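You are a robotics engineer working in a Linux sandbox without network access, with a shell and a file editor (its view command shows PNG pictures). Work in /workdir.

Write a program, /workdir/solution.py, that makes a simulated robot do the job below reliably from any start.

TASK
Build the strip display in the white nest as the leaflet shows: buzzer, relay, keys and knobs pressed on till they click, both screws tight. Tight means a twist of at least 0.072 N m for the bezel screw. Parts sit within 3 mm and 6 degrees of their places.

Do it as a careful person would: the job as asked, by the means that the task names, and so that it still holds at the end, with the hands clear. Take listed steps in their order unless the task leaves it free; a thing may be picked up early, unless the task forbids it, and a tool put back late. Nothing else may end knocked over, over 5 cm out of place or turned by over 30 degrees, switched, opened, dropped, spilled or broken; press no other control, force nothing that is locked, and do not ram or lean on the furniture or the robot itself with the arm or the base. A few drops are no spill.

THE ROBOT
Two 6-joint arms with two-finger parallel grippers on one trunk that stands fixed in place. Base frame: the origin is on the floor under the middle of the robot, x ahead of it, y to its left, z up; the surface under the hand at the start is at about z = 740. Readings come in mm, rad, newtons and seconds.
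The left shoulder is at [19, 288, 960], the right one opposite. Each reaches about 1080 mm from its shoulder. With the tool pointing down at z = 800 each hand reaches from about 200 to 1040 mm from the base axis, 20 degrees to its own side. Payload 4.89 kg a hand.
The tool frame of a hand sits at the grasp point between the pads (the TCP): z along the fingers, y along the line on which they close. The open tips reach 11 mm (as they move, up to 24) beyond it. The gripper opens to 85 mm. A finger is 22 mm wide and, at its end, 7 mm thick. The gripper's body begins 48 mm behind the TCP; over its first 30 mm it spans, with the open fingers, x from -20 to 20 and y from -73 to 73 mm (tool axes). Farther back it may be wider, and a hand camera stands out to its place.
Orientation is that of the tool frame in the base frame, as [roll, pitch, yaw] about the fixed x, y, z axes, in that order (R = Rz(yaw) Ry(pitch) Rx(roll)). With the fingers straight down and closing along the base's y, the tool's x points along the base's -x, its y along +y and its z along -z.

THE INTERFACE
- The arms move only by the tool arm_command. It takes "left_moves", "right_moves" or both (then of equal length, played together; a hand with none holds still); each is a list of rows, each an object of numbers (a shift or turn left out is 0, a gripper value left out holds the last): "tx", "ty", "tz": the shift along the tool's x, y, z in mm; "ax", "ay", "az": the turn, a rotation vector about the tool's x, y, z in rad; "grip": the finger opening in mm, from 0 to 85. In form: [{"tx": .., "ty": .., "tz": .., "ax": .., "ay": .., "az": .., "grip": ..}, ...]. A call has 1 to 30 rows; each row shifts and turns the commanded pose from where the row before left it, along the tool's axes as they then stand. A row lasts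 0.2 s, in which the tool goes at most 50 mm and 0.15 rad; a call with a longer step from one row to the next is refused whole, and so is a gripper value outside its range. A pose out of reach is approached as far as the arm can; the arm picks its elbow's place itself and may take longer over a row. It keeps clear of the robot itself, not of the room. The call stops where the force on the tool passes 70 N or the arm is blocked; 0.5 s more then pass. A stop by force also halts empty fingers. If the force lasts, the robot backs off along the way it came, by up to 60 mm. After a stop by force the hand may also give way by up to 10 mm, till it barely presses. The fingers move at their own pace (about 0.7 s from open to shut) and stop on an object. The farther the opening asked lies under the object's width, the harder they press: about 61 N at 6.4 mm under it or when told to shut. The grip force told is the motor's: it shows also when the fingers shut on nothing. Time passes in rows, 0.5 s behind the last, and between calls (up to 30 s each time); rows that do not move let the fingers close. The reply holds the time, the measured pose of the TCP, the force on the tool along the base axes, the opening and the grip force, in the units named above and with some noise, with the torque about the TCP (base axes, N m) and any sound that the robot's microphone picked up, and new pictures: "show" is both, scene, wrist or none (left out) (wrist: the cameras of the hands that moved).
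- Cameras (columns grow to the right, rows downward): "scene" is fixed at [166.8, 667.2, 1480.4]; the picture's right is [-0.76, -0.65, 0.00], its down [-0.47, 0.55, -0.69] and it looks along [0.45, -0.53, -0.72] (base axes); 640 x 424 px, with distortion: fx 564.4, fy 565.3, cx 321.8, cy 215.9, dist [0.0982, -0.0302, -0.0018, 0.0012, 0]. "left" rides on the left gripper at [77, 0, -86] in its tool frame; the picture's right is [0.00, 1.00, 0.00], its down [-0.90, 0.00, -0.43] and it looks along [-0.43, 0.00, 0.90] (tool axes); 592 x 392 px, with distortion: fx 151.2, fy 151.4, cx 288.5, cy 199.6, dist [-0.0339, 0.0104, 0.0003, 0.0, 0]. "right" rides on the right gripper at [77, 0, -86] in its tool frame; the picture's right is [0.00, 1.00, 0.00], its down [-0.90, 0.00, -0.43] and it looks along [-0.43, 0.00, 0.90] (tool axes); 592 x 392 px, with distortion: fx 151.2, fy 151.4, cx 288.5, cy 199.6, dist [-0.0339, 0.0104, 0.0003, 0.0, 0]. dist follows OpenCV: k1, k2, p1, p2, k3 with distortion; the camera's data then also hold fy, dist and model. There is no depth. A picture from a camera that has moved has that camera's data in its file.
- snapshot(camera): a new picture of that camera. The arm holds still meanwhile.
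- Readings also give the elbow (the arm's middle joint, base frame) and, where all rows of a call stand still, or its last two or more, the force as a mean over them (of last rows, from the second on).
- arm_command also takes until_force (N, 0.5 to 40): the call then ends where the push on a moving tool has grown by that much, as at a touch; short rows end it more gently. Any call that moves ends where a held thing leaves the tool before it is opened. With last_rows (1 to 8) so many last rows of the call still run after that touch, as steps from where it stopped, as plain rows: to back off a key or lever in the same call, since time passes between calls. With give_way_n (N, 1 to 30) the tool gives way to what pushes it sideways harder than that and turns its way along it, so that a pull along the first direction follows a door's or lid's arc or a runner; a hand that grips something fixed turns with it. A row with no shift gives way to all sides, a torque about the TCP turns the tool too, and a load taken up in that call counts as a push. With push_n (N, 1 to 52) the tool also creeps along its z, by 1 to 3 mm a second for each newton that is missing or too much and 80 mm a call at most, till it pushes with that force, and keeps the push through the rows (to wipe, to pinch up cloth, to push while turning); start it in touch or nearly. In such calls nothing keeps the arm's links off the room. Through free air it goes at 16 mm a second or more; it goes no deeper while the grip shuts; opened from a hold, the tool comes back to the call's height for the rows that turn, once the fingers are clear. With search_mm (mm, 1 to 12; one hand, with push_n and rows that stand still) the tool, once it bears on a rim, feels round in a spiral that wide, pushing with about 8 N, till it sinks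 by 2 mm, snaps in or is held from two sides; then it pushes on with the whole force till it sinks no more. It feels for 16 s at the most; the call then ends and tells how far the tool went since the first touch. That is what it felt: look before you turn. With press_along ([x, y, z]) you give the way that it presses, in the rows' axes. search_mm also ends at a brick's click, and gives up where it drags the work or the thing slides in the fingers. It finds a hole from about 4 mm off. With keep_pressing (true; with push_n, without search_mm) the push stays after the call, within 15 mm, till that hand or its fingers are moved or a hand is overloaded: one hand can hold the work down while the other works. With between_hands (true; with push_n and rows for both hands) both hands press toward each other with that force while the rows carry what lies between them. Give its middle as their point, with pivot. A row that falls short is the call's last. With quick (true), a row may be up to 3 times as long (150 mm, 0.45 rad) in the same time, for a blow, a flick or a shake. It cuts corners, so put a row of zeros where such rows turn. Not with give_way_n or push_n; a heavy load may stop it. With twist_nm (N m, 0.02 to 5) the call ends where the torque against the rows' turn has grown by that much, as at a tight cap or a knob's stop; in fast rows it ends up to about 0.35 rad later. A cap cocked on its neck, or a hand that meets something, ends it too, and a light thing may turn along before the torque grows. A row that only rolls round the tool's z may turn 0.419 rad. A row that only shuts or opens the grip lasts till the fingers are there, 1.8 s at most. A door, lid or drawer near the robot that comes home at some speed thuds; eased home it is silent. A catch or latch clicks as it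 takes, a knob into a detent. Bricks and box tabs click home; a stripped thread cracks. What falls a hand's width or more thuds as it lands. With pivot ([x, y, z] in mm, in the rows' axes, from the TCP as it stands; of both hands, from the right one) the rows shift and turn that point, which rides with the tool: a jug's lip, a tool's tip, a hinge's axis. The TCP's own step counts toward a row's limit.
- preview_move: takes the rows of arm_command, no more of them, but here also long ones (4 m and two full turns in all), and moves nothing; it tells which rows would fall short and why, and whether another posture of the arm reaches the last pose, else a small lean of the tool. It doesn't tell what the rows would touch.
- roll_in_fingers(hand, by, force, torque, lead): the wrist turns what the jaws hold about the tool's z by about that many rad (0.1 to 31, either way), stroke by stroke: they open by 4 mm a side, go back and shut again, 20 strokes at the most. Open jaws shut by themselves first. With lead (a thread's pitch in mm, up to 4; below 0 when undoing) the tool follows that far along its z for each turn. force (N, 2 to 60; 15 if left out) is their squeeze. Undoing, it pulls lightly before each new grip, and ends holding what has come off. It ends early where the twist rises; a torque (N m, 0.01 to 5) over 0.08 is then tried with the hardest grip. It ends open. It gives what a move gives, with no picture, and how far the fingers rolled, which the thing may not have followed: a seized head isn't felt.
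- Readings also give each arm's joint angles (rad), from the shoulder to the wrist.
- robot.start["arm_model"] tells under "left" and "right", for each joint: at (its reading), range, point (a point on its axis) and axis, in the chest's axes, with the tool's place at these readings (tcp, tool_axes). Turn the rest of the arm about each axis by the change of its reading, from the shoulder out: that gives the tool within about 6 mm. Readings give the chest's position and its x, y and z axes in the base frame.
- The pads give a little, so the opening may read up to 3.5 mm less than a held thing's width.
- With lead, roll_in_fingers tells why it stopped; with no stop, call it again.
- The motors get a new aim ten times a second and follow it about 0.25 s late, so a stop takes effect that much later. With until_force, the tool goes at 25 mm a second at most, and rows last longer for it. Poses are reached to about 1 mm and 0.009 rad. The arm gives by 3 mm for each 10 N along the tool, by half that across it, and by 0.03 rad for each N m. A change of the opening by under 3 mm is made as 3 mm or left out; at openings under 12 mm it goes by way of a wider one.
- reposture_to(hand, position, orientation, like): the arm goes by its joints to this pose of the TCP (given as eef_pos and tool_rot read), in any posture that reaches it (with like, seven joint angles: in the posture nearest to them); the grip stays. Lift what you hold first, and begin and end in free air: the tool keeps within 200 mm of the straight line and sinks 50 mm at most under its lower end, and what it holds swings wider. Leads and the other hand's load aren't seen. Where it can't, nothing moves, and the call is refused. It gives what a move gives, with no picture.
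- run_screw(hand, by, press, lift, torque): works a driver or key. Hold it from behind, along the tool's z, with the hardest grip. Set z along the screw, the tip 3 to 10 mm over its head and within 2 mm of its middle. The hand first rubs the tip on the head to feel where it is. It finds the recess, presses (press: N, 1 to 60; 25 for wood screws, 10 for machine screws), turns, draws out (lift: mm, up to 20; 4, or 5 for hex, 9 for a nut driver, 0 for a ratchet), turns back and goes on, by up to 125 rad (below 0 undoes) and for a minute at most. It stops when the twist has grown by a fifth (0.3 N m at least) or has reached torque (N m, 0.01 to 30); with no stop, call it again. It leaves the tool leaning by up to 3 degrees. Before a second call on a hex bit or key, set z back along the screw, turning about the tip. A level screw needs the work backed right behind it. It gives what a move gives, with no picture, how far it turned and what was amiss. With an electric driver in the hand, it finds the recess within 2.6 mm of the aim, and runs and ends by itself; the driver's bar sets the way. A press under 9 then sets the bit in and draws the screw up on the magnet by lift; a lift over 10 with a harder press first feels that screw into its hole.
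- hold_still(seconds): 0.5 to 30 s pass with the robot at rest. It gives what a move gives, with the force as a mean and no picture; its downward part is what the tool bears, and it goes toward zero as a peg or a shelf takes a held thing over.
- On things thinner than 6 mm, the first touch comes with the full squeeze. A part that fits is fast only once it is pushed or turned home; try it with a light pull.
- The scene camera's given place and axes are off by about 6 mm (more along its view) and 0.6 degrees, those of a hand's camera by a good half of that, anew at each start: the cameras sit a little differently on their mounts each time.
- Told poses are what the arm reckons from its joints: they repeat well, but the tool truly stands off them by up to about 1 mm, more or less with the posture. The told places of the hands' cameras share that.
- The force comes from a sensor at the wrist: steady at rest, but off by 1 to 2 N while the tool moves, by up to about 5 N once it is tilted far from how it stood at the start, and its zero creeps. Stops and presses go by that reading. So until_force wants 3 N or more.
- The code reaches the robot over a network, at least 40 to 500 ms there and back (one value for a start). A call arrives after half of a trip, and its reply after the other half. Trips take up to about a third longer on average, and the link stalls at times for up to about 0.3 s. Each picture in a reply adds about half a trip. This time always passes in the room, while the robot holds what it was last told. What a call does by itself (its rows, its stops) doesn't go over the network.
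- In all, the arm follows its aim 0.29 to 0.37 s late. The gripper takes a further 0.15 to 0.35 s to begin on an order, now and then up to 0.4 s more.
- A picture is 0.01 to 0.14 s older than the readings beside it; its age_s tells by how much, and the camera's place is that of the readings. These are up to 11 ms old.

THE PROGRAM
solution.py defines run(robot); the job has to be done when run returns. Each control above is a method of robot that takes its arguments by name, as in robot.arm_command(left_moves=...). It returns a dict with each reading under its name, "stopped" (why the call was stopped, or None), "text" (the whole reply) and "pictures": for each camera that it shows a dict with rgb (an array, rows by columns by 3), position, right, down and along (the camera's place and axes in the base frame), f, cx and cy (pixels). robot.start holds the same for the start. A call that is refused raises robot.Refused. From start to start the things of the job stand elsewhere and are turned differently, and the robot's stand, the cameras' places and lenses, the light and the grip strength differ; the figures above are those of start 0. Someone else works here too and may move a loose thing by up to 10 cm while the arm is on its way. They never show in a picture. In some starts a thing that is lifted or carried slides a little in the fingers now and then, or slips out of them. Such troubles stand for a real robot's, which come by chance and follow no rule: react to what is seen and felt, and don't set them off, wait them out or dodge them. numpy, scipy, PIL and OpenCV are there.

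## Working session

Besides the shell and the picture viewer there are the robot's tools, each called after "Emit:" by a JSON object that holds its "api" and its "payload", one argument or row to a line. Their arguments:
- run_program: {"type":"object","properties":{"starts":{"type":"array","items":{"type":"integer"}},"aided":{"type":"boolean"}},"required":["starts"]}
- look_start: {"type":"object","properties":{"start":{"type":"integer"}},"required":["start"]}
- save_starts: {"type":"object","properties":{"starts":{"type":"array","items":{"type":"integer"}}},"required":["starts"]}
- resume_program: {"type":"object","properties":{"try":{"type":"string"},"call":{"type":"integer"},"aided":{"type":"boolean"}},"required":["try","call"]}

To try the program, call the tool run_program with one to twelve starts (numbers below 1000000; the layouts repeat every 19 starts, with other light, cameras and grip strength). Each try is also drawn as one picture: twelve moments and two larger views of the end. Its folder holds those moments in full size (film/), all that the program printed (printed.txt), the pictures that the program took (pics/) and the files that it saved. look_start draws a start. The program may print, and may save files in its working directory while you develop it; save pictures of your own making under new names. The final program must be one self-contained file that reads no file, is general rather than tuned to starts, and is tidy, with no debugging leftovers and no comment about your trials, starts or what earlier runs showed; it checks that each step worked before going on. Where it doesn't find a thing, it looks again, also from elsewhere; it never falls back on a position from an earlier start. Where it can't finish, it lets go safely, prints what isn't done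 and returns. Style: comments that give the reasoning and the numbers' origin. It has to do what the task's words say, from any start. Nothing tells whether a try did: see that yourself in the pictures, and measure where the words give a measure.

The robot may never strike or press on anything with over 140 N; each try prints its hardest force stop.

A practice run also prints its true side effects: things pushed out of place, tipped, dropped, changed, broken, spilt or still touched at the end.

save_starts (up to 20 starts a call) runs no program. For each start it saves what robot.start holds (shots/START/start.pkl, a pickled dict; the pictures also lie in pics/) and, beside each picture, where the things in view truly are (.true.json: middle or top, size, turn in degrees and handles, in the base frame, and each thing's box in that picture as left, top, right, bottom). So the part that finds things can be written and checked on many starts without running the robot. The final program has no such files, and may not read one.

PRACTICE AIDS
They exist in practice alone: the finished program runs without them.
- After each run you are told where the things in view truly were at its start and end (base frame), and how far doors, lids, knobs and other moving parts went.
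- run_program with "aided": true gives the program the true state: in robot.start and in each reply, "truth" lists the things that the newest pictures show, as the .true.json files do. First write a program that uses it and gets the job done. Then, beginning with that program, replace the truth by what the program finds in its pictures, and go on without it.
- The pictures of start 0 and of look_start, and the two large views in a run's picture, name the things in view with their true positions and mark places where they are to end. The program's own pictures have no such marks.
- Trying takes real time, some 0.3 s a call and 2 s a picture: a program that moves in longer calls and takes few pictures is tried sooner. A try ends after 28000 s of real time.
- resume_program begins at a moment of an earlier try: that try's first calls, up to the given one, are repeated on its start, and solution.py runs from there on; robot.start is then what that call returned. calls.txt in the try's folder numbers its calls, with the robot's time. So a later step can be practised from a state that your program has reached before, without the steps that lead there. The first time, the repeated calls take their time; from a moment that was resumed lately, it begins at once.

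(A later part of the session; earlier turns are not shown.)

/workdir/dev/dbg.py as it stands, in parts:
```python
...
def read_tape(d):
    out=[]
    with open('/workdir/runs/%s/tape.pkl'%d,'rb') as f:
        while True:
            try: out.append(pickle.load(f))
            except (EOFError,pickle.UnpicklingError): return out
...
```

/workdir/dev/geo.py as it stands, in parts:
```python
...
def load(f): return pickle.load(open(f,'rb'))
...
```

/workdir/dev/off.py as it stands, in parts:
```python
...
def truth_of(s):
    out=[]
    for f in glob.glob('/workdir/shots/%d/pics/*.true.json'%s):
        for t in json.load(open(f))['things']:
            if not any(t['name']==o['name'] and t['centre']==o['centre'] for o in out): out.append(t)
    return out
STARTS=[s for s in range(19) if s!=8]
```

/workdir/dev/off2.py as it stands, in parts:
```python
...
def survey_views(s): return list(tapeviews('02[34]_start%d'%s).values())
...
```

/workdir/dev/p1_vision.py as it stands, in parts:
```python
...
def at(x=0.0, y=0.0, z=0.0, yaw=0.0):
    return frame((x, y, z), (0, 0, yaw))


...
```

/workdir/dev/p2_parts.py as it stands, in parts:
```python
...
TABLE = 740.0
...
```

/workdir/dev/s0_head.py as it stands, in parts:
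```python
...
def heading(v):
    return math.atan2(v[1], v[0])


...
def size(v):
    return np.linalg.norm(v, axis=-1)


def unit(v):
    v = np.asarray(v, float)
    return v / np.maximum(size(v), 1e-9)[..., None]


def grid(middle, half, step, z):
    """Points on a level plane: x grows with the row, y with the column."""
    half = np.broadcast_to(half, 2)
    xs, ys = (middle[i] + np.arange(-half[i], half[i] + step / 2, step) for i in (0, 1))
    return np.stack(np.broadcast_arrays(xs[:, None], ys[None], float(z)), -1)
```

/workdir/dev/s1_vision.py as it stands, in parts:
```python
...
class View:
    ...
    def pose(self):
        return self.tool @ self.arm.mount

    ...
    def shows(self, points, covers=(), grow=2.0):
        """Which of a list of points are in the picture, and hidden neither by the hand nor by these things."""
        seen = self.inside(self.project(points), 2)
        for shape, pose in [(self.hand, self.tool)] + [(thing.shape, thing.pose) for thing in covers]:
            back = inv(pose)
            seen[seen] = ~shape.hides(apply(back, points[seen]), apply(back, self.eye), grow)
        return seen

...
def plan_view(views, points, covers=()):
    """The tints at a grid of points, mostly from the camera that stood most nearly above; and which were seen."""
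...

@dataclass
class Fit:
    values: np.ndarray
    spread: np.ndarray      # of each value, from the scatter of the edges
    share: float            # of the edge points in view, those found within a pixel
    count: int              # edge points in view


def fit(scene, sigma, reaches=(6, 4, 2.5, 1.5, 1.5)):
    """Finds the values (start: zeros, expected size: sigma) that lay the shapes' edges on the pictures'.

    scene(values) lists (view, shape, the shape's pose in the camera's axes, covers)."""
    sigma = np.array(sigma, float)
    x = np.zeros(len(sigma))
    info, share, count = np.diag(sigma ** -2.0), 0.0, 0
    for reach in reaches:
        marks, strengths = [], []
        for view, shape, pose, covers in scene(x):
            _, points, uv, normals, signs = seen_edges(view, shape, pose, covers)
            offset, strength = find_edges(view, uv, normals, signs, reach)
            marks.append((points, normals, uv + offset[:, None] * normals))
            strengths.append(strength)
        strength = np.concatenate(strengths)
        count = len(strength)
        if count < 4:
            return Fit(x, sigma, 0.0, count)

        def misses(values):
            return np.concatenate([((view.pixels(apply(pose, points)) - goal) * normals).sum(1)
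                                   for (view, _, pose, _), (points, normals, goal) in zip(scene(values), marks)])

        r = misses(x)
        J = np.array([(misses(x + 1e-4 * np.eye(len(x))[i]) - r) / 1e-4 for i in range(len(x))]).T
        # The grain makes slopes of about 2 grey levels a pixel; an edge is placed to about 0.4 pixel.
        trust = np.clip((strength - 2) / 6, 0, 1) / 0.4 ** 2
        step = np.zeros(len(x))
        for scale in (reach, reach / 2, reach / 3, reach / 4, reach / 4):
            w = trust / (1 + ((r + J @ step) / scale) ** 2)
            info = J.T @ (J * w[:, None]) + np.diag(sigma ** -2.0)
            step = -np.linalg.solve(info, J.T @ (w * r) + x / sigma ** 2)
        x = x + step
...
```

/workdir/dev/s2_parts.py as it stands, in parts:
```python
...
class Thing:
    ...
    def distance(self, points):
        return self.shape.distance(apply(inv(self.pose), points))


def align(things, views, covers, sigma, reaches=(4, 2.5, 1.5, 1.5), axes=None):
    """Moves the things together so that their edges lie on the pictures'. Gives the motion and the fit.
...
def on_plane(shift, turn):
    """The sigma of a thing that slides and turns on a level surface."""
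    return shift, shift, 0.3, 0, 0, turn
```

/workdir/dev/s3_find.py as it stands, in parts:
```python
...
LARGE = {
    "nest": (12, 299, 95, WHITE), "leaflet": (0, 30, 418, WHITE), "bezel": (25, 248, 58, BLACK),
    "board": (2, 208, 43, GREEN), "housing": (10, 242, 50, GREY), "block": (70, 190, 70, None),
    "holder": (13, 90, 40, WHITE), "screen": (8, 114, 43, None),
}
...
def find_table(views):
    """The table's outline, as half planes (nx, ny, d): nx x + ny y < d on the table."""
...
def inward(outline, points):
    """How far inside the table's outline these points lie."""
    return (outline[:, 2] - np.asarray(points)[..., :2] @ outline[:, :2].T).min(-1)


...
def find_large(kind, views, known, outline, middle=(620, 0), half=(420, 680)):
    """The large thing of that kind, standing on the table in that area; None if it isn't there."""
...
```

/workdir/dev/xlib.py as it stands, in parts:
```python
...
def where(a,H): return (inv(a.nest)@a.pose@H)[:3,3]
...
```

View /workdir/tmp/o.png

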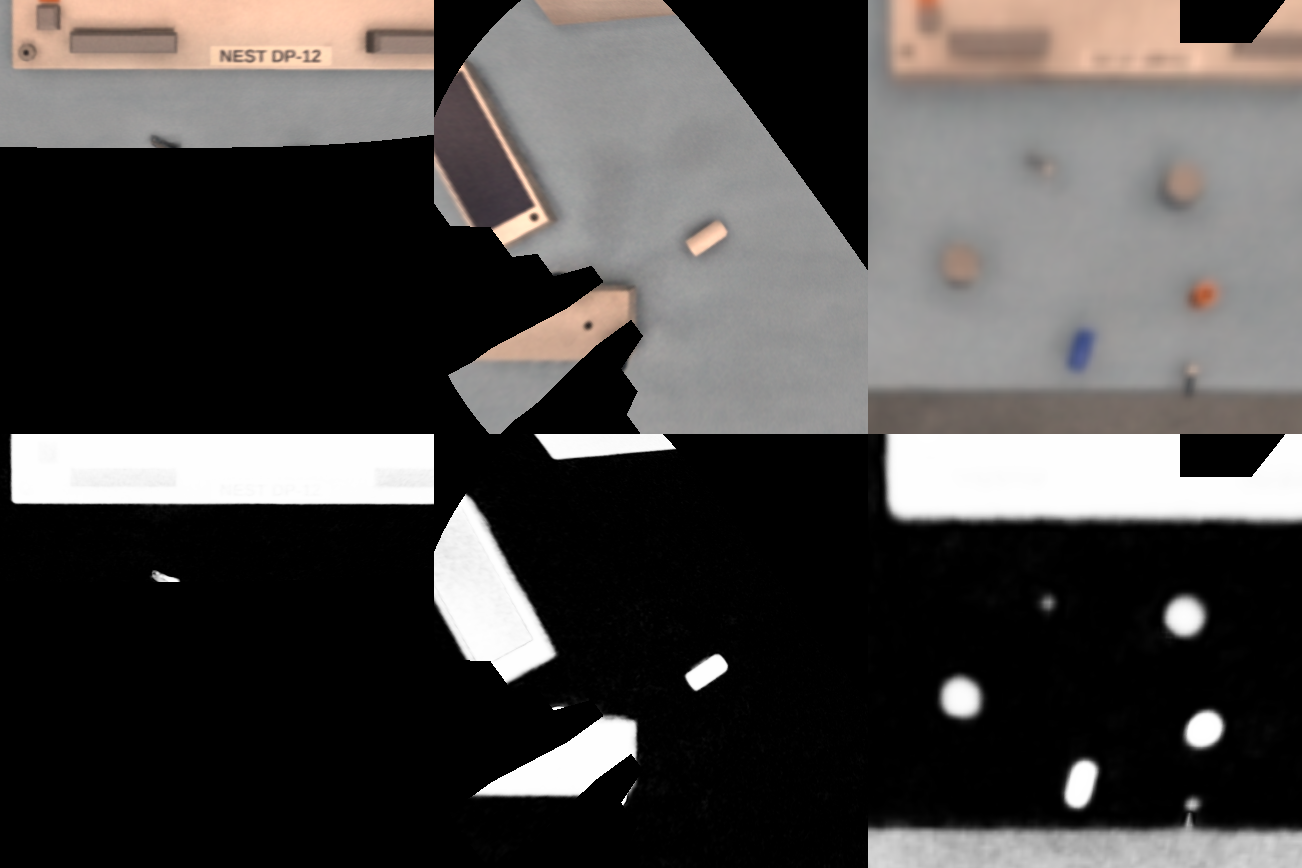

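```bash
cd /workdir && python3 - <<'E'
s=open('dev/s3_find.py').read()
s=s.replace('''    "nest": (12, 299, 95, WHITE), "leaflet": (0, 30, 418, WHITE), "bezel": (25, 248, 58, BLACK),
    "board": (2, 208, 43, GREEN), "housing": (10, 242, 50, GREY), "block": (70, 190, 70, None),
''','''    "nest": (12, 299, 95, WHITE), "block": (70, 190, 70, None), "leaflet": (0, 30, 418, WHITE),
    "bezel": (25, 248, 58, BLACK), "board": (2, 208, 43, GREEN), "housing": (10, 242, 50, GREY),
''')
s=s.rstrip()+'''


@dataclass
class Spot:
    """A patch on the table that isn't the table's colour."""
    place: np.ndarray
    yaw: float
    length: float
    width: float
    tint: np.ndarray
    whole: bool         # neither the hand nor the picture's border cuts it


def find_spots(view, known, outline):
    """The patches that a picture shows beside the known things, strongest colour first."""
    height = view.eye[2] - TABLE
    step = height / 170                                     # about a pixel
    points = grid(view.eye, 1.2 * height, step, TABLE + 5)  # half way up a small part
    tint, open_view = plan_view([view], points)
    seen = open_view.copy()
    seen[seen] = view.shows(points[seen], known, 1.5 + 1.5 * step)
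    smooth = cv2.GaussianBlur(tint, (0, 0), 0.8)
    # A thing differs from the table in hue (1 for a grey one), or is darker than any shadow.
    strength = np.maximum(size(smooth[..., 1:]) / GREY[1], -2 * smooth[..., 0] - 0.9)
    bare = ndimage.binary_opening(seen & (strength < 0.3) & (inward(outline, points) > -10), iterations=2)
    if bare.sum() < 100:
        return []
    # The table is convex, so the hull of its bare part leaves out the floor beyond its edge.
    hull = cv2.fillConvexPoly(np.zeros(bare.shape, np.uint8), cv2.convexHull(cv2.findNonZero(bare.astype(np.uint8))), 1)
    free = seen & ndimage.binary_erosion(hull, iterations=1)
    border = ndimage.binary_dilation(~ndimage.binary_erosion(open_view), iterations=3)
    peaks = free & (strength == ndimage.maximum_filter(np.where(free, strength, 0), 5)) & (strength > 0.22)
    spots = []
    for i, j in sorted(np.argwhere(peaks), key=lambda p: -strength[p[0], p[1]]):
        if not free[i, j]:
            continue
        alike = unit(smooth[..., 1:]) @ unit(smooth[i, j, 1:]) > (0.85 if size(smooth[i, j, 1:]) > 0.45 else -2)
        level = 0.5 * (strength[i, j] if size(smooth[i, j, 1:]) > 0.45 else min(strength[i, j], 0.9))
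        labels, _ = ndimage.label(free & alike & (strength > level))
        patch = labels == labels[i, j]
        free &= ~ndimage.binary_dilation(patch, iterations=4)       # colours bleed by a few pixels
        inner = ndimage.distance_transform_edt(patch)
        if patch.sum() * step ** 2 > 20 and inner.max() > 1.2:
            xy = points[patch][:, :2]
            spread, axes = np.linalg.eigh(np.cov(xy.T))
            spots.append(Spot(xy.mean(0), heading(axes[:, 1]), math.sqrt(12 * spread[1]), (2 * inner.max() - 1) * step,
                              tint[inner > 0.5 * inner.max()].mean(0), not border[patch].any()))
    return spots


'''
open('dev/s3_find.py','w').write(s)
E
cat > tmp/t3.py <<'E'
exec(open('/workdir/dev/off2.py').read())
VERB=False; out=[]
for s in list(map(int,sys.argv[1:])) or STARTS:
    V=survey_views(s); O=find_table(V); K=[]
    for k in LARGE:
        t=find_large(k,V,K,O)
        if t is None: print('NO',k); continue
        K.append(t)
        if k=='block': K.append(Thing('driver',t.pose@at(-DRIVER_X,0,DRIVER_TIP)))
    out.append((s,O,[(t.kind,t.pose) for t in K]))
    print(s,O.round(2).tolist())
pickle.dump(out,open('/workdir/tmp/large.pkl','wb'))
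E
time python3 tmp/t3.py | cut -c1-220
```

```text
0 [[0.3, 0.95, 884.45], [0.01, 1.0, 651.83], [-0.71, 0.71, 167.58], [-1.0, 0.02, -385.83], [-1.0, -0.01, -394.0], [-0.71, -0.71, 169.0], [0.01, -1.0, 651.46], [0.32, -0.95, 903.9], [0.71, -0.71, 1168.85], [1.0, 0.0, 1070
1 [[0.71, -0.71, 1081.87], [1.0, 0.01, 995.08], [0.97, 0.24, 1097.87], [0.71, 0.71, 1167.43], [0.0, 1.0, 701.0], [-0.71, 0.71, 275.77], [-1.0, 0.01, -294.37], [-1.0, -0.01, -298.77], [-0.71, -0.71, 164.76], [0.01, -1.0, 
2 [[0.31, 0.95, 894.97], [0.01, 1.0, 654.86], [-0.71, 0.71, 169.71], [-1.0, 0.01, -393.54], [-1.0, -0.01, -390.35], [-0.71, -0.71, 166.88], [0.0, -1.0, 643.0], [0.29, -0.96, 881.5], [0.71, -0.71, 1170.97], [1.0, 0.0, 107
3 [[0.81, -0.59, 1192.14], [1.0, 0.01, 1048.68], [0.71, 0.71, 1112.28], [0.03, 1.0, 570.42], [0.0, 1.0, 548.0], [-0.71, 0.71, 131.52], [-1.0, 0.0, -350.0], [-0.71, -0.71, 239.0], [0.0, -1.0, 700.0]]
4 [[0.04, 1.0, 624.39], [0.0, 1.0, 596.0], [-0.71, 0.71, 131.52], [-1.0, 0.0, -396.58], [-1.0, -0.1, -327.86], [-0.71, -0.71, 202.94], [0.01, -1.0, 699.27], [0.68, -0.73, 1154.55], [1.0, 0.0, 1070.0], [0.71, 0.71, 1163.1
5 [[0.0, 1.0, 701.0], [-0.71, 0.71, 207.89], [-1.0, 0.0, -395.0], [-0.71, -0.71, 101.12], [0.0, -1.0, 550.0], [0.71, -0.71, 1137.03], [1.0, 0.0, 1070.0], [0.73, 0.69, 1178.19]]
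6 [[0.71, -0.71, 1158.24], [1.0, 0.0, 948.31], [0.71, 0.71, 1046.52], [0.0, 1.0, 549.17], [-0.71, 0.71, 201.53], [-1.0, 0.04, -229.38], [-1.0, -0.0, -249.2], [-0.71, -0.71, 309.01], [0.0, -1.0, 700.0]]
7 [[0.0, 1.0, 599.0], [-0.71, 0.71, 203.65], [-1.0, -0.0, -300.38], [-0.71, -0.71, 272.94], [0.0, -1.0, 700.0], [0.71, -0.71, 1177.33], [0.97, -0.25, 1117.27], [1.0, -0.0, 1008.51], [0.73, 0.68, 1121.99]]
9 [[0.01, 1.0, 551.68], [-0.71, 0.71, 101.82], [-1.0, -0.0, -393.31], [-0.71, -0.71, 207.18], [0.0, -1.0, 700.0], [0.71, -0.71, 1177.33], [0.99, -0.1, 1043.35], [1.0, 0.0, 1070.0], [0.71, 0.71, 1131.37]]
10 [[0.71, -0.71, 1149.76], [1.0, 0.01, 1048.96], [0.49, 0.87, 1002.76], [0.01, 1.0, 645.97], [-0.71, 0.71, 199.4], [-1.0, -0.0, -351.49], [-0.71, -0.71, 200.82], [0.01, -1.0, 651.01], [0.41, -0.91, 963.83]]
11 [[0.01, 1.0, 703.26], [-0.71, 0.71, 210.01], [-1.0, 0.0, -390.16], [-1.0, -0.02, -380.44], [-0.71, -0.71, 137.18], [0.01, -1.0, 603.3], [0.05, -1.0, 642.85], [0.71, -0.71, 1166.73], [1.0, 0.0, 1070.0], [0.65, 0.76, 11
12 [[0.18, 0.98, 767.06], [-0.01, 1.0, 603.13], [-0.71, 0.71, 171.83], [-1.0, 0.0, -347.22], [-0.71, -0.71, 243.24], [0.01, -1.0, 701.81], [0.76, -0.65, 1170.51], [1.0, -0.01, 1054.98], [0.8, 0.6, 1188.4]]
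13 [[0.0, 1.0, 644.95], [-0.71, 0.71, 303.35], [-1.0, 0.0, -200.02], [-0.71, -0.71, 313.25], [-0.01, -1.0, 650.77], [0.04, -1.0, 680.91], [0.71, -0.71, 1088.24], [1.0, -0.0, 903.53], [0.88, 0.48, 1085.64]]
14 [[0.75, -0.66, 1180.89], [1.0, 0.01, 1054.8], [0.95, 0.32, 1170.36], [0.71, 0.71, 1141.98], [0.05, 1.0, 631.82], [0.0, 1.0, 596.0], [-0.85, 0.53, 11.45], [-1.0, 0.0, -344.0], [-1.0, -0.02, -345.12], [-0.71, -0.71, 232
15 [[0.58, -0.82, 1050.85], [0.83, -0.55, 1149.62], [1.0, 0.0, 1007.0], [1.0, 0.02, 1005.12], [0.77, 0.64, 1118.03], [0.55, 0.83, 1036.18], [0.01, 1.0, 653.12], [-0.71, 0.71, 239.71], [-1.0, -0.0, -300.5], [-0.71, -0.71,
16 [[0.01, 1.0, 693.86], [-0.53, 0.85, 360.61], [-1.0, 0.0, -398.0], [-0.71, -0.71, 132.94], [0.0, -1.0, 599.89], [0.71, -0.71, 1168.85], [1.0, 0.0, 1070.0], [0.66, 0.75, 1133.3]]
17 [[0.85, -0.53, 1200.77], [1.0, 0.01, 1054.98], [0.71, 0.71, 1148.34], [0.41, 0.91, 962.24], [0.01, 1.0, 653.86], [-0.71, 0.71, 205.77], [-1.0, -0.0, -348.49], [-0.71, -0.71, 207.18], [0.01, -1.0, 657.07], [0.35, -0.94
18 [[0.01, 1.0, 650.95], [-0.71, 0.71, 199.4], [-1.0, 0.0, -353.0], [-0.71, -0.71, 200.82], [0.01, -1.0, 652.97], [0.42, -0.91, 966.44], [0.71, -0.71, 1145.51], [1.0, 0.0, 1049.0], [0.47, 0.88, 995.71]]
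real	2m29.155s
user	2m38.525s
sys	0m0.140s
```

```bash
cd /workdir && cat > tmp/t4.py <<'E'
exec(open('/workdir/dev/off2.py').read())
from collections import defaultdict
R=defaultdict(list); t0=time.time(); n=0; miss=defaultdict(int)
for s,O,K in pickle.load(open('/workdir/tmp/large.pkl','rb')):
    tr=[t for t in truth_of(s) if t['size'][0]<30]; hit=set()
    for v in survey_views(s):
        KK=[Thing(k,p) for k,p in K]
        for t in KK:
            if t.kind!='driver': m,f=align([t],[v],KK,on_plane(4,.02),(3,2,1.5)); t.pose=m@t.pose
        n+=1
        for p in find_spots(v,KK,O):
            if size(p.place-v.eye[:2])>330 or not p.whole: continue
            d=[size(p.place-t['centre'][:2]) for t in tr]; i=int(np.argmin(d)); name=tr[i]['name'] if d[i]<16 else 'none'
            if d[i]<16: hit.add(i)
            R[name].append([p.length,p.width,*p.tint,s,*p.place,min(t.distance(np.array([[*p.place,745.]]))[0] for t in KK),inward(O,p.place)])
    for i,t in enumerate(tr):
        if i not in hit: print('miss',s,t['name'],t['centre'])
print((time.time()-t0)/n)
for k,v in R.items():
    v=np.array(v); print(k,len(v)); print(np.percentile(v[:,:5],[0,3,50,97,100],axis=0).T.round(2).tolist())
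pickle.dump(dict(R),open('/workdir/tmp/feat.pkl','wb'))
v=np.array(R['none']); print(v[(v[:,1]<17)][:50])
E
time python3 tmp/t4.py
```

```text
0.6079055203331841
orange spacer 232
[[10.41, 11.19, 12.74, 15.6, 16.55], [6.89, 6.9, 10.67, 10.73, 11.52], [-0.9, -0.72, -0.45, -0.26, -0.19], [0.69, 0.77, 1.11, 1.48, 1.62], [-0.17, -0.14, -0.08, -0.01, 0.01]]
none 312
[[8.22, 10.76, 54.0, 432.21, 523.2], [4.19, 4.21, 11.52, 34.52, 53.07], [-1.07, -0.94, -0.33, 0.33, 0.63], [-0.9, -0.1, 0.17, 0.73, 1.43], [-0.21, -0.04, -0.01, 0.6, 0.79]]
round buzzer 55
[[8.71, 9.09, 12.73, 18.12, 18.81], [4.21, 6.89, 7.99, 11.5, 12.24], [-1.31, -1.2, -0.9, -0.54, -0.52], [0.03, 0.07, 0.23, 0.34, 0.4], [-0.05, -0.03, -0.01, 0.03, 0.03]]
yellow relay 60
[[13.71, 14.26, 16.54, 19.59, 19.78], [10.7, 10.7, 12.24, 14.3, 14.32], [-0.31, -0.22, -0.13, -0.04, -0.01], [0.89, 0.98, 1.26, 1.47, 1.53], [0.19, 0.22, 0.32, 0.41, 0.43]]
silver knob 63
[[10.9, 14.25, 20.98, 23.61, 23.93], [4.2, 4.21, 20.69, 22.45, 22.51], [-0.6, -0.52, -0.02, 0.49, 0.58], [-0.08, -0.04, 0.28, 0.32, 0.32], [-0.05, -0.04, -0.03, 0.01, 0.01]]
bezel screw 129
[[6.9, 8.22, 12.42, 19.8, 22.21], [4.21, 4.21, 6.91, 10.71, 10.73], [-0.59, -0.46, -0.15, 0.02, 0.12], [0.06, 0.07, 0.13, 0.2, 0.21], [-0.04, -0.03, -0.02, -0.01, -0.0]]
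blue key cap 69
[[14.16, 19.19, 21.81, 25.32, 26.76], [6.9, 7.99, 10.72, 12.26, 14.28], [-0.81, -0.68, -0.5, -0.39, -0.38], [-0.85, -0.82, -0.65, -0.52, -0.42], [-0.2, -0.19, -0.16, -0.13, -0.13]]
red key cap 54
[[17.46, 19.05, 20.97, 23.99, 24.54], [6.91, 7.54, 10.72, 12.25, 14.29], [-0.79, -0.75, -0.58, -0.42, -0.4], [0.67, 0.79, 1.07, 1.27, 1.45], [-0.53, -0.49, -0.43, -0.35, -0.3]]
white key cap 64
[[18.03, 18.53, 24.56, 26.83, 27.41], [10.69, 10.71, 12.27, 16.73, 17.23], [0.1, 0.12, 0.21, 0.29, 0.35], [0.19, 0.22, 0.27, 0.31, 0.32], [-0.03, -0.03, -0.02, -0.01, -0.01]]
[[  45.91    8.     -0.83   -0.04    0.55    0.    594.24  427.96    6.92  200.15]
 [ 419.13   12.26    0.2     0.3    -0.03    0.    804.16  171.27   11.09  265.84]
 [ 112.03    6.91   -0.13    0.05   -0.      0.    647.47  642.47  192.89    1.7 ]
 [ 145.81   16.69   -0.75   -0.07    0.61    0.    597.53  318.5     3.93  205.51]
 [  47.66    8.     -0.8    -0.03    0.55    0.    594.75  424.79    6.52  200.72]
 [ 423.75   11.52    0.18    0.3    -0.03    0.    805.84  163.33   10.86  264.16]
 [ 154.64    6.91    0.14    0.26   -0.02    0.    585.36  -84.01    8.41  190.83]
 [ 160.99   16.09   -0.65    0.1     0.39    0.    582.63  322.84    7.73  190.55]
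 [ 290.49    6.9    -0.12    0.22   -0.03    0.    582.96   -0.46    7.87  188.94]
 [  45.08   11.51   -0.71    0.06    0.4     0.    580.84  425.64    7.82  186.8 ]
 [ 124.74    6.9    -0.17    0.05   -0.01    0.    734.83 -643.86  199.41    3.18]
 [ 368.62   11.51    0.21    0.3    -0.03    0.    807.47  131.95   10.71  262.53]
 [  81.76    4.21   -0.18    0.05   -0.      0.    402.41  182.5    71.13    9.55]
 [ 308.44    6.9    -0.19    0.08   -0.      0.    399.55 -400.52  128.81    3.03]
 [  95.07    6.9    -0.22    0.05   -0.01    0.    555.4  -646.19  248.51    1.93]
 [ 153.9     4.21   -0.22    0.04   -0.      0.    401.95 -154.54  101.58    6.97]
 [  53.53   11.52   -0.6     0.13    0.33    1.    556.47  338.45    6.98  259.82]
 [ 304.06   12.27    0.22    0.31   -0.03    1.    754.83   97.92   11.72  239.73]
 [  50.43   11.51   -0.78    0.04    0.48    1.    555.44  333.62    3.21  258.81]
 [  43.78   12.22   -0.71    0.08    0.44    1.    535.46  332.01    7.48  238.85]
 [  13.43    6.89   -0.58    0.08    0.28    1.    562.07  351.62    7.48  265.33]
 [  46.21   11.49   -0.71    0.08    0.43    1.    544.12  337.62    6.83  247.47]
 [  60.47    6.92   -0.65    0.07    0.01    1.    683.09 -204.17   21.3   313.12]
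 [  37.67   11.53   -0.61    0.06    0.01    1.    677.7  -129.23   22.21  318.1 ]
 [ 283.34    6.9    -0.36    0.27   -0.02    1.    586.26  102.66    8.27  288.63]
 [  42.01    7.98   -0.65    0.06    0.      1.    682.01 -217.2    18.13  314.27]
 [  47.88   10.71   -0.62    0.06    0.41    2.    582.97  350.16    5.12  186.97]
 [  47.96    7.99   -0.84   -0.1     0.63    2.    580.37  349.03    5.84  184.38]
 [ 430.86   11.5     0.15    0.27   -0.02    2.    832.41   -5.65   10.79  237.59]
 [  32.52   11.49   -0.72    0.04    0.42    2.    567.18  346.64    5.34  171.21]
 [  30.73   10.72   -0.53    0.11    0.4     2.    569.43  340.84    5.12  173.49]
 [  14.67    6.9    -0.43   -0.02    0.28    2.    596.96  337.74    5.11  201.05]
 [  54.09    6.9    -0.41   -0.05    0.23    2.    568.52  368.67    3.24  172.39]
 [ 129.19   11.52   -0.69    0.04    0.01    2.    656.21 -330.64   15.36  263.41]
 [ 420.83   11.5     0.16    0.27   -0.02    2.    830.22   -1.54   10.5   239.78]
 [ 140.96   12.25   -0.69    0.04    0.01    2.    652.44 -327.58   12.41  259.67]
 [  10.69    8.01   -0.83    1.02   -0.06    3.    579.89  153.25    7.1   229.89]
 [  10.55    8.01   -0.81   -0.64    0.07    3.    556.34  156.47    7.13  206.34]
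 [  42.09   16.14   -0.84   -0.04    0.59    3.    565.07  126.79    7.37  215.07]
 [  10.4    10.72   -0.58    0.88   -0.11    3.    579.66  148.35    7.18  229.66]
 [ 224.6     6.91   -0.94    0.      0.01    3.    459.06   50.91    7.35  109.06]
 [ 421.21   11.51    0.2     0.29   -0.02    3.    749.41  -69.3    10.52  300.06]
 [  12.99   10.69   -0.72    0.63    0.1     3.    572.15  147.32    7.34  222.15]
 [  13.2    10.69   -0.69   -0.45    0.15    3.    549.28  151.01    7.22  199.28]
 [  14.05   10.71   -0.75   -0.56    0.2     3.    548.82  158.61    7.57  198.82]
 [ 210.52    6.9    -0.13    0.05   -0.      3.    510.31  546.02  245.77    1.98]
 [ 342.65   11.51    0.22    0.28   -0.02    3.    750.82 -117.87   10.8   299.19]
 [  11.71    6.93   -0.98    1.25   -0.08    3.    578.01  148.4     5.81  228.01]
 [  42.68   11.54   -0.96   -0.17    0.7     3.    575.39  116.05    9.07  225.39]
 [ 238.01    6.93   -0.94    0.01    0.01    3.    454.85   45.15    8.13  104.85]]
real	1m28.013s
user	2m14.111s
sys	0m0.390s
```

```bash
cd /workdir && grep -hE "touch|press|stood|gap|^#[0-9]+ \[" runs/014_start0/printed.txt runs/015_start0/printed.txt | cut -c1-250 | head -70; grep -hE "touch|press|gap|length|turned|back|laid" runs/018_start0/printed.txt runs/019_start0/printed.txt | cut -c1-330 | head -40
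```

```text
#26 housing gap 50.8 35.5 [-0.2  0.  -0.1] [-0.13  0.54 25.2 ]
#30   touch [-0.6  -0.8  18.79] [0.2 0.7 0.4] stopped in row 10 (l None
#37 board gap 16.1 50.7 [ 0.5 -0.1  0.6] [ 2.54  0.44 27.5 ]
#41   touch [ 0.66  0.08 20.72] [-0.2  0.1  1.9] stopped in row 28 (l None
#44 [ 0.14  0.34 11.83] [-0.16  0.4  20.47]
#48 buzzer gap 13.9 41.5 [0.5 0.  0.2] [-0.07  0.27 25.8 ]
#52   touch [-52.35   0.61  24.2 ] [0.3 0.4 0.8] stopped in row 11 (l None
#53   press 10 [-52.15   0.84  24.  ] [-2.3  1.8  9. ] 
#54   press 15 [-52.05   0.84  24.  ] [-3.4  2.2 13.4] 
#55   press 20 [-52.05   0.94  23.9 ] [-5.2  3.1 19.8] 
#56   press 25 [-52.05   0.74  22.8 ] [-6.2  3.4 24.6] heard: snap
#62 relay gap 12.7 40.7 [ 0.5 -0.2  1.4] [-0.7   0.51 23.7 ]
#66   touch [-27.89   1.25  28.  ] [ 0.4 -0.3  0.9] stopped in row 9 (le None
#67   press 10 [-27.86   1.35  28.  ] [-1.8  1.1  9. ] 
#68   press 15 [-27.77   1.35  28.  ] [-3.3  2.5 15.4] 
#69   press 20 [-27.77   1.45  28.  ] [-4.1  2.7 19.9] 
#70   press 25 [-27.62   1.55  28.  ] [-5.8  3.4 24. ] 
#71   press 30 [-28.02   1.6   27.1 ] [-7.2  4.6 29. ] 
#72   press 40 [-27.87   1.7   26.4 ] [-9.6  5.3 39.2] 
#67   press 35 [-26.67  -0.18  23.1 ] [ 0.9 -0.3  1.1] the left tool went since the first touch: [-1.3, -1.1, -4.8] | heard: snap | stopped in row 5 (left hand): it sank and bears again, or is held from two sides; the commanded pose is now the measur
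#74 [array([ 92.81, 110.75, 103.59], dtype=float32)]
#78 red key gap 10.8 46.6 [ 0.6 -0.1  0.3] [-0.45 -0.4  20.  ]
#86 red key_t gap 10.8 48.6 [0.5 1.2 1.3] [ 2.2   0.15 36.49]
#89   stood [ 520.15 -199.83    3.81] [ 0.7 -0.8  0.2]
#95 red key_v gap 10.8 37.2 [ 0.2 -0.2  0.6] [ 0.19  0.33 37.  ]
#99   touch [49.97 12.9  27.  ] [ 0.6 -0.3  1.9] stopped in row 15 (r None
#100   press 35 [50.04 12.96 20.7 ] [1.1 0.  2.1] the right tool went since the first touch: [0.0, 0.0, -5.9] | heard: snap | stopped in row 5 (right hand): it sank and bears again, or is held from two sides; the commanded pose is now the measured on
#105 [array([131.12, 151.99, 135.88], dtype=float32)]
#109 blue key gap 10.8 47.1 [ 0.3 -0.4  0.7] [ 0.26  0.16 20.  ]
#117 blue key_t gap 10.8 48.8 [0.4 1.1 1.5] [ 1.87  0.21 36.42]
#120   stood [ 519.94 -200.42   -0.21] [0.6 2.1 4.3]
#126 blue key_v gap 10.8 44.6 [0.2 0.1 0.6] [ 0.45  0.75 38.3 ]
#130   touch [ 49.84 -11.03  26.3 ] [ 0.2 -0.5  4.9]  None
#131   press 35 [ 49.31 -10.59  25.11] [ 0.5 -0.1  1.9] the right tool went since the first touch: [0.9, 0.5, -1.3] | heard: snap | stopped in row 5 (right hand): it sank and bears again, or is held from two sides; the commanded pose is now the measu
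#136 [array([100.25, 144.5 , 145.66], dtype=float32)]
#140 white key gap 10.8 47.3 [0.6 0.1 0.9] [ 0.13 -0.34 19.4 ]
#148 white key_t gap 10.8 49.2 [0.6 1.1 1.7] [ 3.12  0.13 35.  ]
#151   stood [ 519.06 -200.39   -0.38] [-0.1 -0.5  3.5]
#157 white key_v gap 10.8 49.2 [ 0.4 -0.1  0.3] [ 3.57  0.6  37.4 ]
#161   touch [67.18  0.84 31.49] [0.5 0.1 1.3] stopped in row 11 (r None
#162   press 35 [66.12  1.21 25.81] [0.  0.1 2.7] the right tool went since the first touch: [0.7, 0.7, -5.9] | heard: snap | stopped in row 5 (right hand): it sank and bears again, or is held from two sides; the commanded pose is now the measured on
#169 spacer455 gap 11.5 42.5 [ 0.1 -0.3  0.7] [-0.03 -0.4  27.9 ]
#173   touch [-70.07 -14.68  22.3 ] [-0.5 -0.4  5.3]  None
#174   press 8 [-69.16 -15.69  22.3 ] [-0.1  1.6  0.6] the right tool went since the first touch: [-1.2, -1.5, -0.2] | stopped in row 5 (right hand): it sank and bears again, or is held from two sides; the commanded pose is now the measured one
#180 spacer429 gap 12.1 43.4 [ 0.7 -0.1  0.7] [ 0.44 -0.37 29.  ]
#184   touch [-70.25  16.    22.6 ] [-0.1 -0.1  1.2] stopped in row 25 (r None
#185   press 8 [-69.26  14.42  22.5 ] [1.2 1.  0.7] the right tool went since the first touch: [-1.8, -1.3, 0.0] | stopped in row 5 (right hand): it sank and bears again, or is held from two sides; the commanded pose is now the measured one
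#191 spacer520 gap 11.5 42.7 [0.5 0.  0.3] [-0.46 -0.62 26.9 ]
#195   touch [ 31.76 -14.39  40.4 ] [-0.2  0.   1.1] stopped in row 9 (ri None
#196   press 8 [ 33.65 -13.17  40.4 ] [0.4 2.2 0.4] the right tool went since the first touch: [1.4, -1.8, 0.1] | stopped in row 5 (right hand): it sank and bears again, or is held from two sides; the commanded pose is now the measured one
#202 spacer447 gap 11.5 43.0 [0.5 0.  1. ] [-0.36  0.   27.5 ]
#206   touch [32.85 15.36 39.8 ] [0.5 0.1 1.5] stopped in row 9 (ri None
#207   press 8 [33.59 13.86 39.6 ] [2.  1.6 0.9] the right tool went since the first touch: [-1.7, -0.4, -0.1] | stopped in row 5 (right hand): it sank and bears again, or is held from two sides; the commanded pose is now the measured one
#214 screen gap 43.1 47.4 [0.4 0.1 0.7] [ 0.13 -0.33 23.6 ]
#218   touch [-19.13   0.53  34.29] [-0.3  0.1  1.6] stopped in row 15 (r None
#219   press 6 [-19.18   0.53  34.09] [-0.7 -0.8  5.3] 
#228 bezel gap 58.0 47.5 [ 0.  -0.1  0.4] [-0.1  -0.56 28.5 ]
#233   touch [ 0.32  0.28 22.93] [ 0.2 -0.3 -0.7]  None
#234   press 10 [ 0.42  0.34 20.23] [-1.7  1.3 10.1] 
#49 screw gap 8.7 45.8 [ 0.1 -0.2  0.2] [-0.27 -0.1  21.2 ]
#52 laid [479.88 229.57 744.  ]
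#59 screw_t gap 8.7 47.8 [ 2.2 -0.9  0. ] [-0.47  0.21 37.68]
#63   touch [-112.31    0.53   38.88] [-0.3  0.7  0.2]  None
#65   press 8 [-110.42    1.03   37.78] [0.1 0.9 1.1] the left tool went since the first touch: [0.5, -1.8, 0.2] | stopped in row 5 (left hand): it sank and bears again, or is held from two sides; the commanded pose is now the measured one
#74 screw gap 8.7 47.9 [0.3 0.2 0.3] [ 0.24 -0.55 20.5 ]
#77 laid [480.37 229.94 745.2 ]
#84 screw_t gap 8.7 47.9 [ 2.2 -0.5 -0.4] [-0.86  0.1  37.69]
#88   touch [111.37   0.14  39.64] [ 0.2  0.5 -0.2]  None
#90   press 8 [113.71   0.57  37.76] [0.1 0.8 0.5] the left tool went since the first touch: [0.2, -1.9, 0.2] | stopped in row 5 (left hand): it sank and bears again, or is held from two sides; the commanded pose is now the measured one
#26 housing gap 50.8 35.5 [0.7 0.2 2.1] [-0.26  0.72 25.1 ]
#30   touch [ 0.18  0.03 12.08] [-0.9  0.4  1.1] stopped in row 17 (l None
#37 bezel gap 58.0 47.7 [-1.   0.1  4.7] [-0.24  0.32 28.7 ]
#41   touch [-0.58  0.32 19.84] [ 0.  -0.1  4.8]  None
#49 screw gap 8.7 46.2 [ 0.6 -0.2  0.2] [-0.03  0.39 21.1 ]
#52 laid [480.36 230.19 744.  ]
#59 screw_t gap 8.7 47.2 [ 2.2 -0.5  0.2] [-0.16 -0.3  37.57]
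#63   touch [-112.89    1.55   45.07] [-0.1  0.3  0.5] stopped in row 9 (le None
#71 screw gap 8.7 47.1 [ 0.4  0.1 -0.3] [-0.6  0.6 20.7]
#74 laid [480.13 229.74 743.8 ]
#81 screw_t gap 8.7 46.7 [ 2.3 -0.4  0. ] [-0.36 -0.38 37.07]
#85   touch [111.64   1.1   42.13] [0.2 0.8 0.8] stopped in row 10 (l None
#93 gap 41.9 [ 2.8 -0.2  2.3]
#96 length 189.80000000000007 [ 0.3 -0.4 -1. ]
#99 turned: 0.0 | stopped: it turns freely and follows no thread [-111.77   -0.4    40.9 ] [ 0.3 -0.1 -2.6] ['stopped', 'text', 'clock', 'chest position', 'chest axes', 'turned', 'pictures']
#103 heard: click | turned: 0.0 | stopped: the twist has grown [112.63  -1.36  46.4 ] [-0.2 -0.1 -4. ] ['stopped', 'text', 'clock', 'chest position', 'chest axes', 'heard', 'turned', 'pictures']
#107 back [0.2 0.  0.2] [-0.9 -1.   2.8]
#115 knob472 gap 22.9 45.1 [0.6 0.1 1.3] [ 0.38 -0.23 26.1 ]
#119   touch [-92.55   0.46  43.5 ] [0.2 0.3 0.7]  None
#120   press 40 [-89.58   0.87  11.8 ] [3.3 0.6 7.7] the right tool went since the first touch: [0.1, -3.2, -0.2]
#126 knob520 gap 22.9 46.7 [0.2 0.  0.7] [ 1.03 -0.14 25.  ]
#130   touch [91.5   1.54 42.9 ] [0.2 0.1 0.5]  None
#131   press 40 [94.64  1.59 11.8 ] [ 1.7 -1.4  6. ] the right tool went since the first touch: [0.1, -3.3, -0.1]
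```

```bash
cd /workdir && cat > tmp/a.py <<'E'
exec(open('/workdir/dev/off2.py').read())
for s in STARTS:
    d=pickle.load(open('/workdir/shots/%d/start.pkl'%s,'rb'))
    print(s,d['chest position'],d['chest axes'][0],d['left_eef_pos'],d['left_tool_rot'],d['right_eef_pos'],d['right_tool_rot'],d['left_joint angles'][5:],d['right_joint angles'][5:])
T=read_tape('012_start0')
for n,e in enumerate(T):
    if not isinstance(e[2],str) and e[2]['stopped'] and 'left the' in e[2]['stopped']: print(n,e[2]['text'])
print(T[30][2]['text']); print(T[30][2]['stopped'])
E
python3 tmp/a.py | cut -c1-330
```

```text
0 [-0.1, -0.0, 960.1] [1.0, 0.0004, 0.0] [546.5, 127.5, 1044.2] [3.14, 0.0, -3.14] [720.5, -352.5, 998.1] [-3.138, 0.0, -3.14] [1.571, 0.305] [1.574, -0.101]
1 [0.1, 0.1, 960.2] [1.0, 0.0, 0.0] [654.3, 431.1, 1046.2] [-3.138, 0.0, -3.138] [543.5, -135.9, 1078.1] [3.142, 0.0, -3.141] [1.567, -0.244] [1.571, 0.29]
2 [-0.1, -0.0, 960.1] [1.0, 0.0, 0.0] [559.8, 235.7, 1079.1] [-3.139, 0.002, 3.142] [532.9, -296.4, 1047.1] [-3.141, 0.0, -3.142] [1.571, 0.098] [1.571, -0.023]
3 [0.1, 0.0, 960.0] [1.0, 0.0004, 0.0] [576.3, 148.4, 1061.0] [3.141, 0.0, 3.142] [623.1, -513.0, 1082.2] [-3.141, 0.0, -3.14] [1.571, 0.253] [1.571, -0.403]
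4 [-0.0, -0.0, 960.0] [1.0, 0.0, 0.0] [581.6, 312.1, 986.0] [-3.142, 0.0, -3.142] [590.3, -221.0, 980.7] [3.141, 0.0, -3.141] [1.571, -0.051] [1.571, 0.12]
5 [0.1, 0.2, 960.1] [1.0, 0.0, 0.0] [514.1, 357.7, 1023.7] [-3.14, 0.0, 3.142] [602.2, -137.2, 1002.6] [3.141, 0.0, -3.141] [1.569, -0.161] [1.571, 0.26]
6 [0.2, -0.1, 960.1] [1.0, 0.0004, 0.0] [631.3, 103.4, 1024.1] [3.141, 0.0, 3.141] [573.7, -385.6, 1037.7] [-3.14, 0.0, -3.14] [1.571, 0.3] [1.573, -0.197]
7 [0.1, 0.0, 960.1] [1.0, 0.0, 0.0] [628.0, 114.9, 981.1] [-3.14, -0.002, -3.141] [600.4, -307.9, 1039.9] [-3.141, 0.0, 3.141] [1.569, 0.283] [1.571, -0.04]
9 [0.2, 0.2, 960.0] [1.0, 0.0004, 0.0] [539.2, 153.8, 1017.8] [-3.142, 0.0, -3.14] [607.4, -295.5, 997.2] [3.141, 0.0, -3.14] [1.571, 0.262] [1.571, -0.019]
10 [-0.1, 0.1, 959.8] [1.0, 0.0, 0.0] [511.2, 230.6, 1080.6] [-3.141, 0.0, 3.141] [688.8, -264.6, 1027.8] [3.142, 0.0, 3.141] [1.571, 0.12] [1.571, 0.035]
11 [0.1, 0.0, 959.9] [1.0, 0.0, 0.0] [592.2, 272.3, 1078.8] [3.141, 0.0, 3.142] [528.9, -185.5, 996.0] [-3.141, 0.0, -3.141] [1.571, 0.026] [1.571, 0.206]
12 [0.2, -0.1, 960.1] [1.0, 0.0, 0.0] [553.3, 90.2, 1048.8] [-3.141, 0.0, -3.141] [489.6, -272.3, 1063.4] [-3.14, 0.0, -3.14] [1.571, 0.361] [1.573, 0.03]
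13 [-0.2, 0.0, 960.0] [1.0, 0.0, 0.0] [535.7, 165.7, 1024.5] [3.141, 0.0, -3.141] [635.2, -269.8, 1024.3] [-3.14, 0.0, -3.14] [1.571, 0.239] [1.573, 0.028]
14 [0.0, 0.1, 960.1] [1.0, 0.0004, 0.0] [620.5, 240.5, 1080.6] [3.141, 0.0, -3.14] [692.5, -325.0, 1024.8] [-3.141, 0.0, -3.14] [1.571, 0.082] [1.571, -0.063]
15 [-0.0, 0.0, 960.0] [1.0, 0.0, 0.0] [540.1, 150.1, 1021.4] [-3.142, 0.0, -3.141] [584.7, -380.6, 980.0] [-3.142, 0.0, -3.141] [1.571, 0.267] [1.571, -0.182]
16 [0.0, 0.0, 960.0] [1.0, 0.0, 0.0] [499.2, 352.6, 986.9] [-3.142, 0.0, -3.142] [550.2, -111.1, 998.8] [-3.142, 0.002, 3.14] [1.571, -0.154] [1.571, 0.33]
17 [0.0, 0.1, 959.9] [1.0, 0.0, 0.0] [536.5, 162.8, 1071.1] [3.14, 0.0, 3.142] [607.3, -284.2, 980.2] [-3.142, 0.0, 3.142] [1.573, 0.246] [1.571, 0.003]
18 [-0.0, 0.1, 959.8] [1.0, 0.0004, 0.0] [625.5, 177.9, 1049.8] [3.142, 0.0, 3.142] [646.3, -342.0, 1062.5] [3.142, 0.0, 3.141] [1.571, 0.185] [1.571, -0.098]
39 clock: 111.1
left_eef_pos: [636.2, -2.7, 823.2]
left_tool_rot: [-3.142, -0.003, 1.574]
left_wrist_force: [0.3, 0.3, 0.0]
left_moment: [-0.04, 0.03, -0.01]
left_finger_gap: 6.5
left_gripper_force: 0.1
left_joint angles: [0.445, 0.707, 0.0, 1.452, 2.159, 1.574, -1.122]
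left_elbow: [306.1, 295.0, 1283.1]
right_eef_pos: [480.8, -449.9, 1049.8]
right_tool_rot: [-3.141, -0.002, 3.136]
right_wrist_force: [0.0, -0.5, 0.2]
right_moment: [0.07, 0.0, 0.0]
right_finger_gap: 0.0
right_gripper_force: 48.9
right_joint angles: [-0.394, -0.194, 0.0, 1.984, 1.789, 1.571, -0.389]
right_elbow: [-13.0, -381.8, 1376.9]
left joints allow a turn about the tool's z of: [1.92, -4.189]
chest position: [-0.2, -0.0, 960.1]
chest axes: [[1.0, 0.0, 0.0001], [0.0, 1.0, 0.0], [-0.0001, 0.0, 1.0]]
stopped in row 25 (left hand): the held thing left the tool; the commanded pose is now the measured one
clock: 86.5
left_eef_pos: [635.2, 1.1, 775.9]
left_tool_rot: [3.138, 0.0, 1.571]
left_wrist_force: [0.1, 0.0, -1.7]
left_moment: [0.02, 0.01, 0.0]
left_finger_gap: 50.8
left_gripper_force: 35.8
left_joint angles: [0.44, 0.766, 0.0, 1.491, 2.26, 1.573, -1.131]
left_elbow: [324.1, 288.0, 1266.0]
right_eef_pos: [480.9, -449.9, 1049.7]
right_tool_rot: [-3.141, -0.002, 3.136]
right_wrist_force: [0.4, -0.3, -0.3]
right_moment: [0.05, 0.05, 0.0]
right_finger_gap: 0.0
right_gripper_force: 48.7
right_joint angles: [-0.394, -0.194, 0.0, 1.984, 1.789, 1.571, -0.389]
right_elbow: [-13.0, -381.8, 1376.9]
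left joints allow a turn about the tool's z of: [1.92, -4.189]
chest position: [0.0, -0.0, 960.1]
chest axes: [[1.0, 0.0, -0.0001], [0.0, 1.0, 0.0], [0.0001, 0.0, 1.0]]
stopped in row 18 (left hand): the force on the tool changed by as much as was asked; the commanded pose now lies on the row's line, as far along as the tool got
stopped in row 18 (left hand): the force on the tool changed by as much as was asked; the commanded pose now lies on the row's line, as far along as the tool got
```

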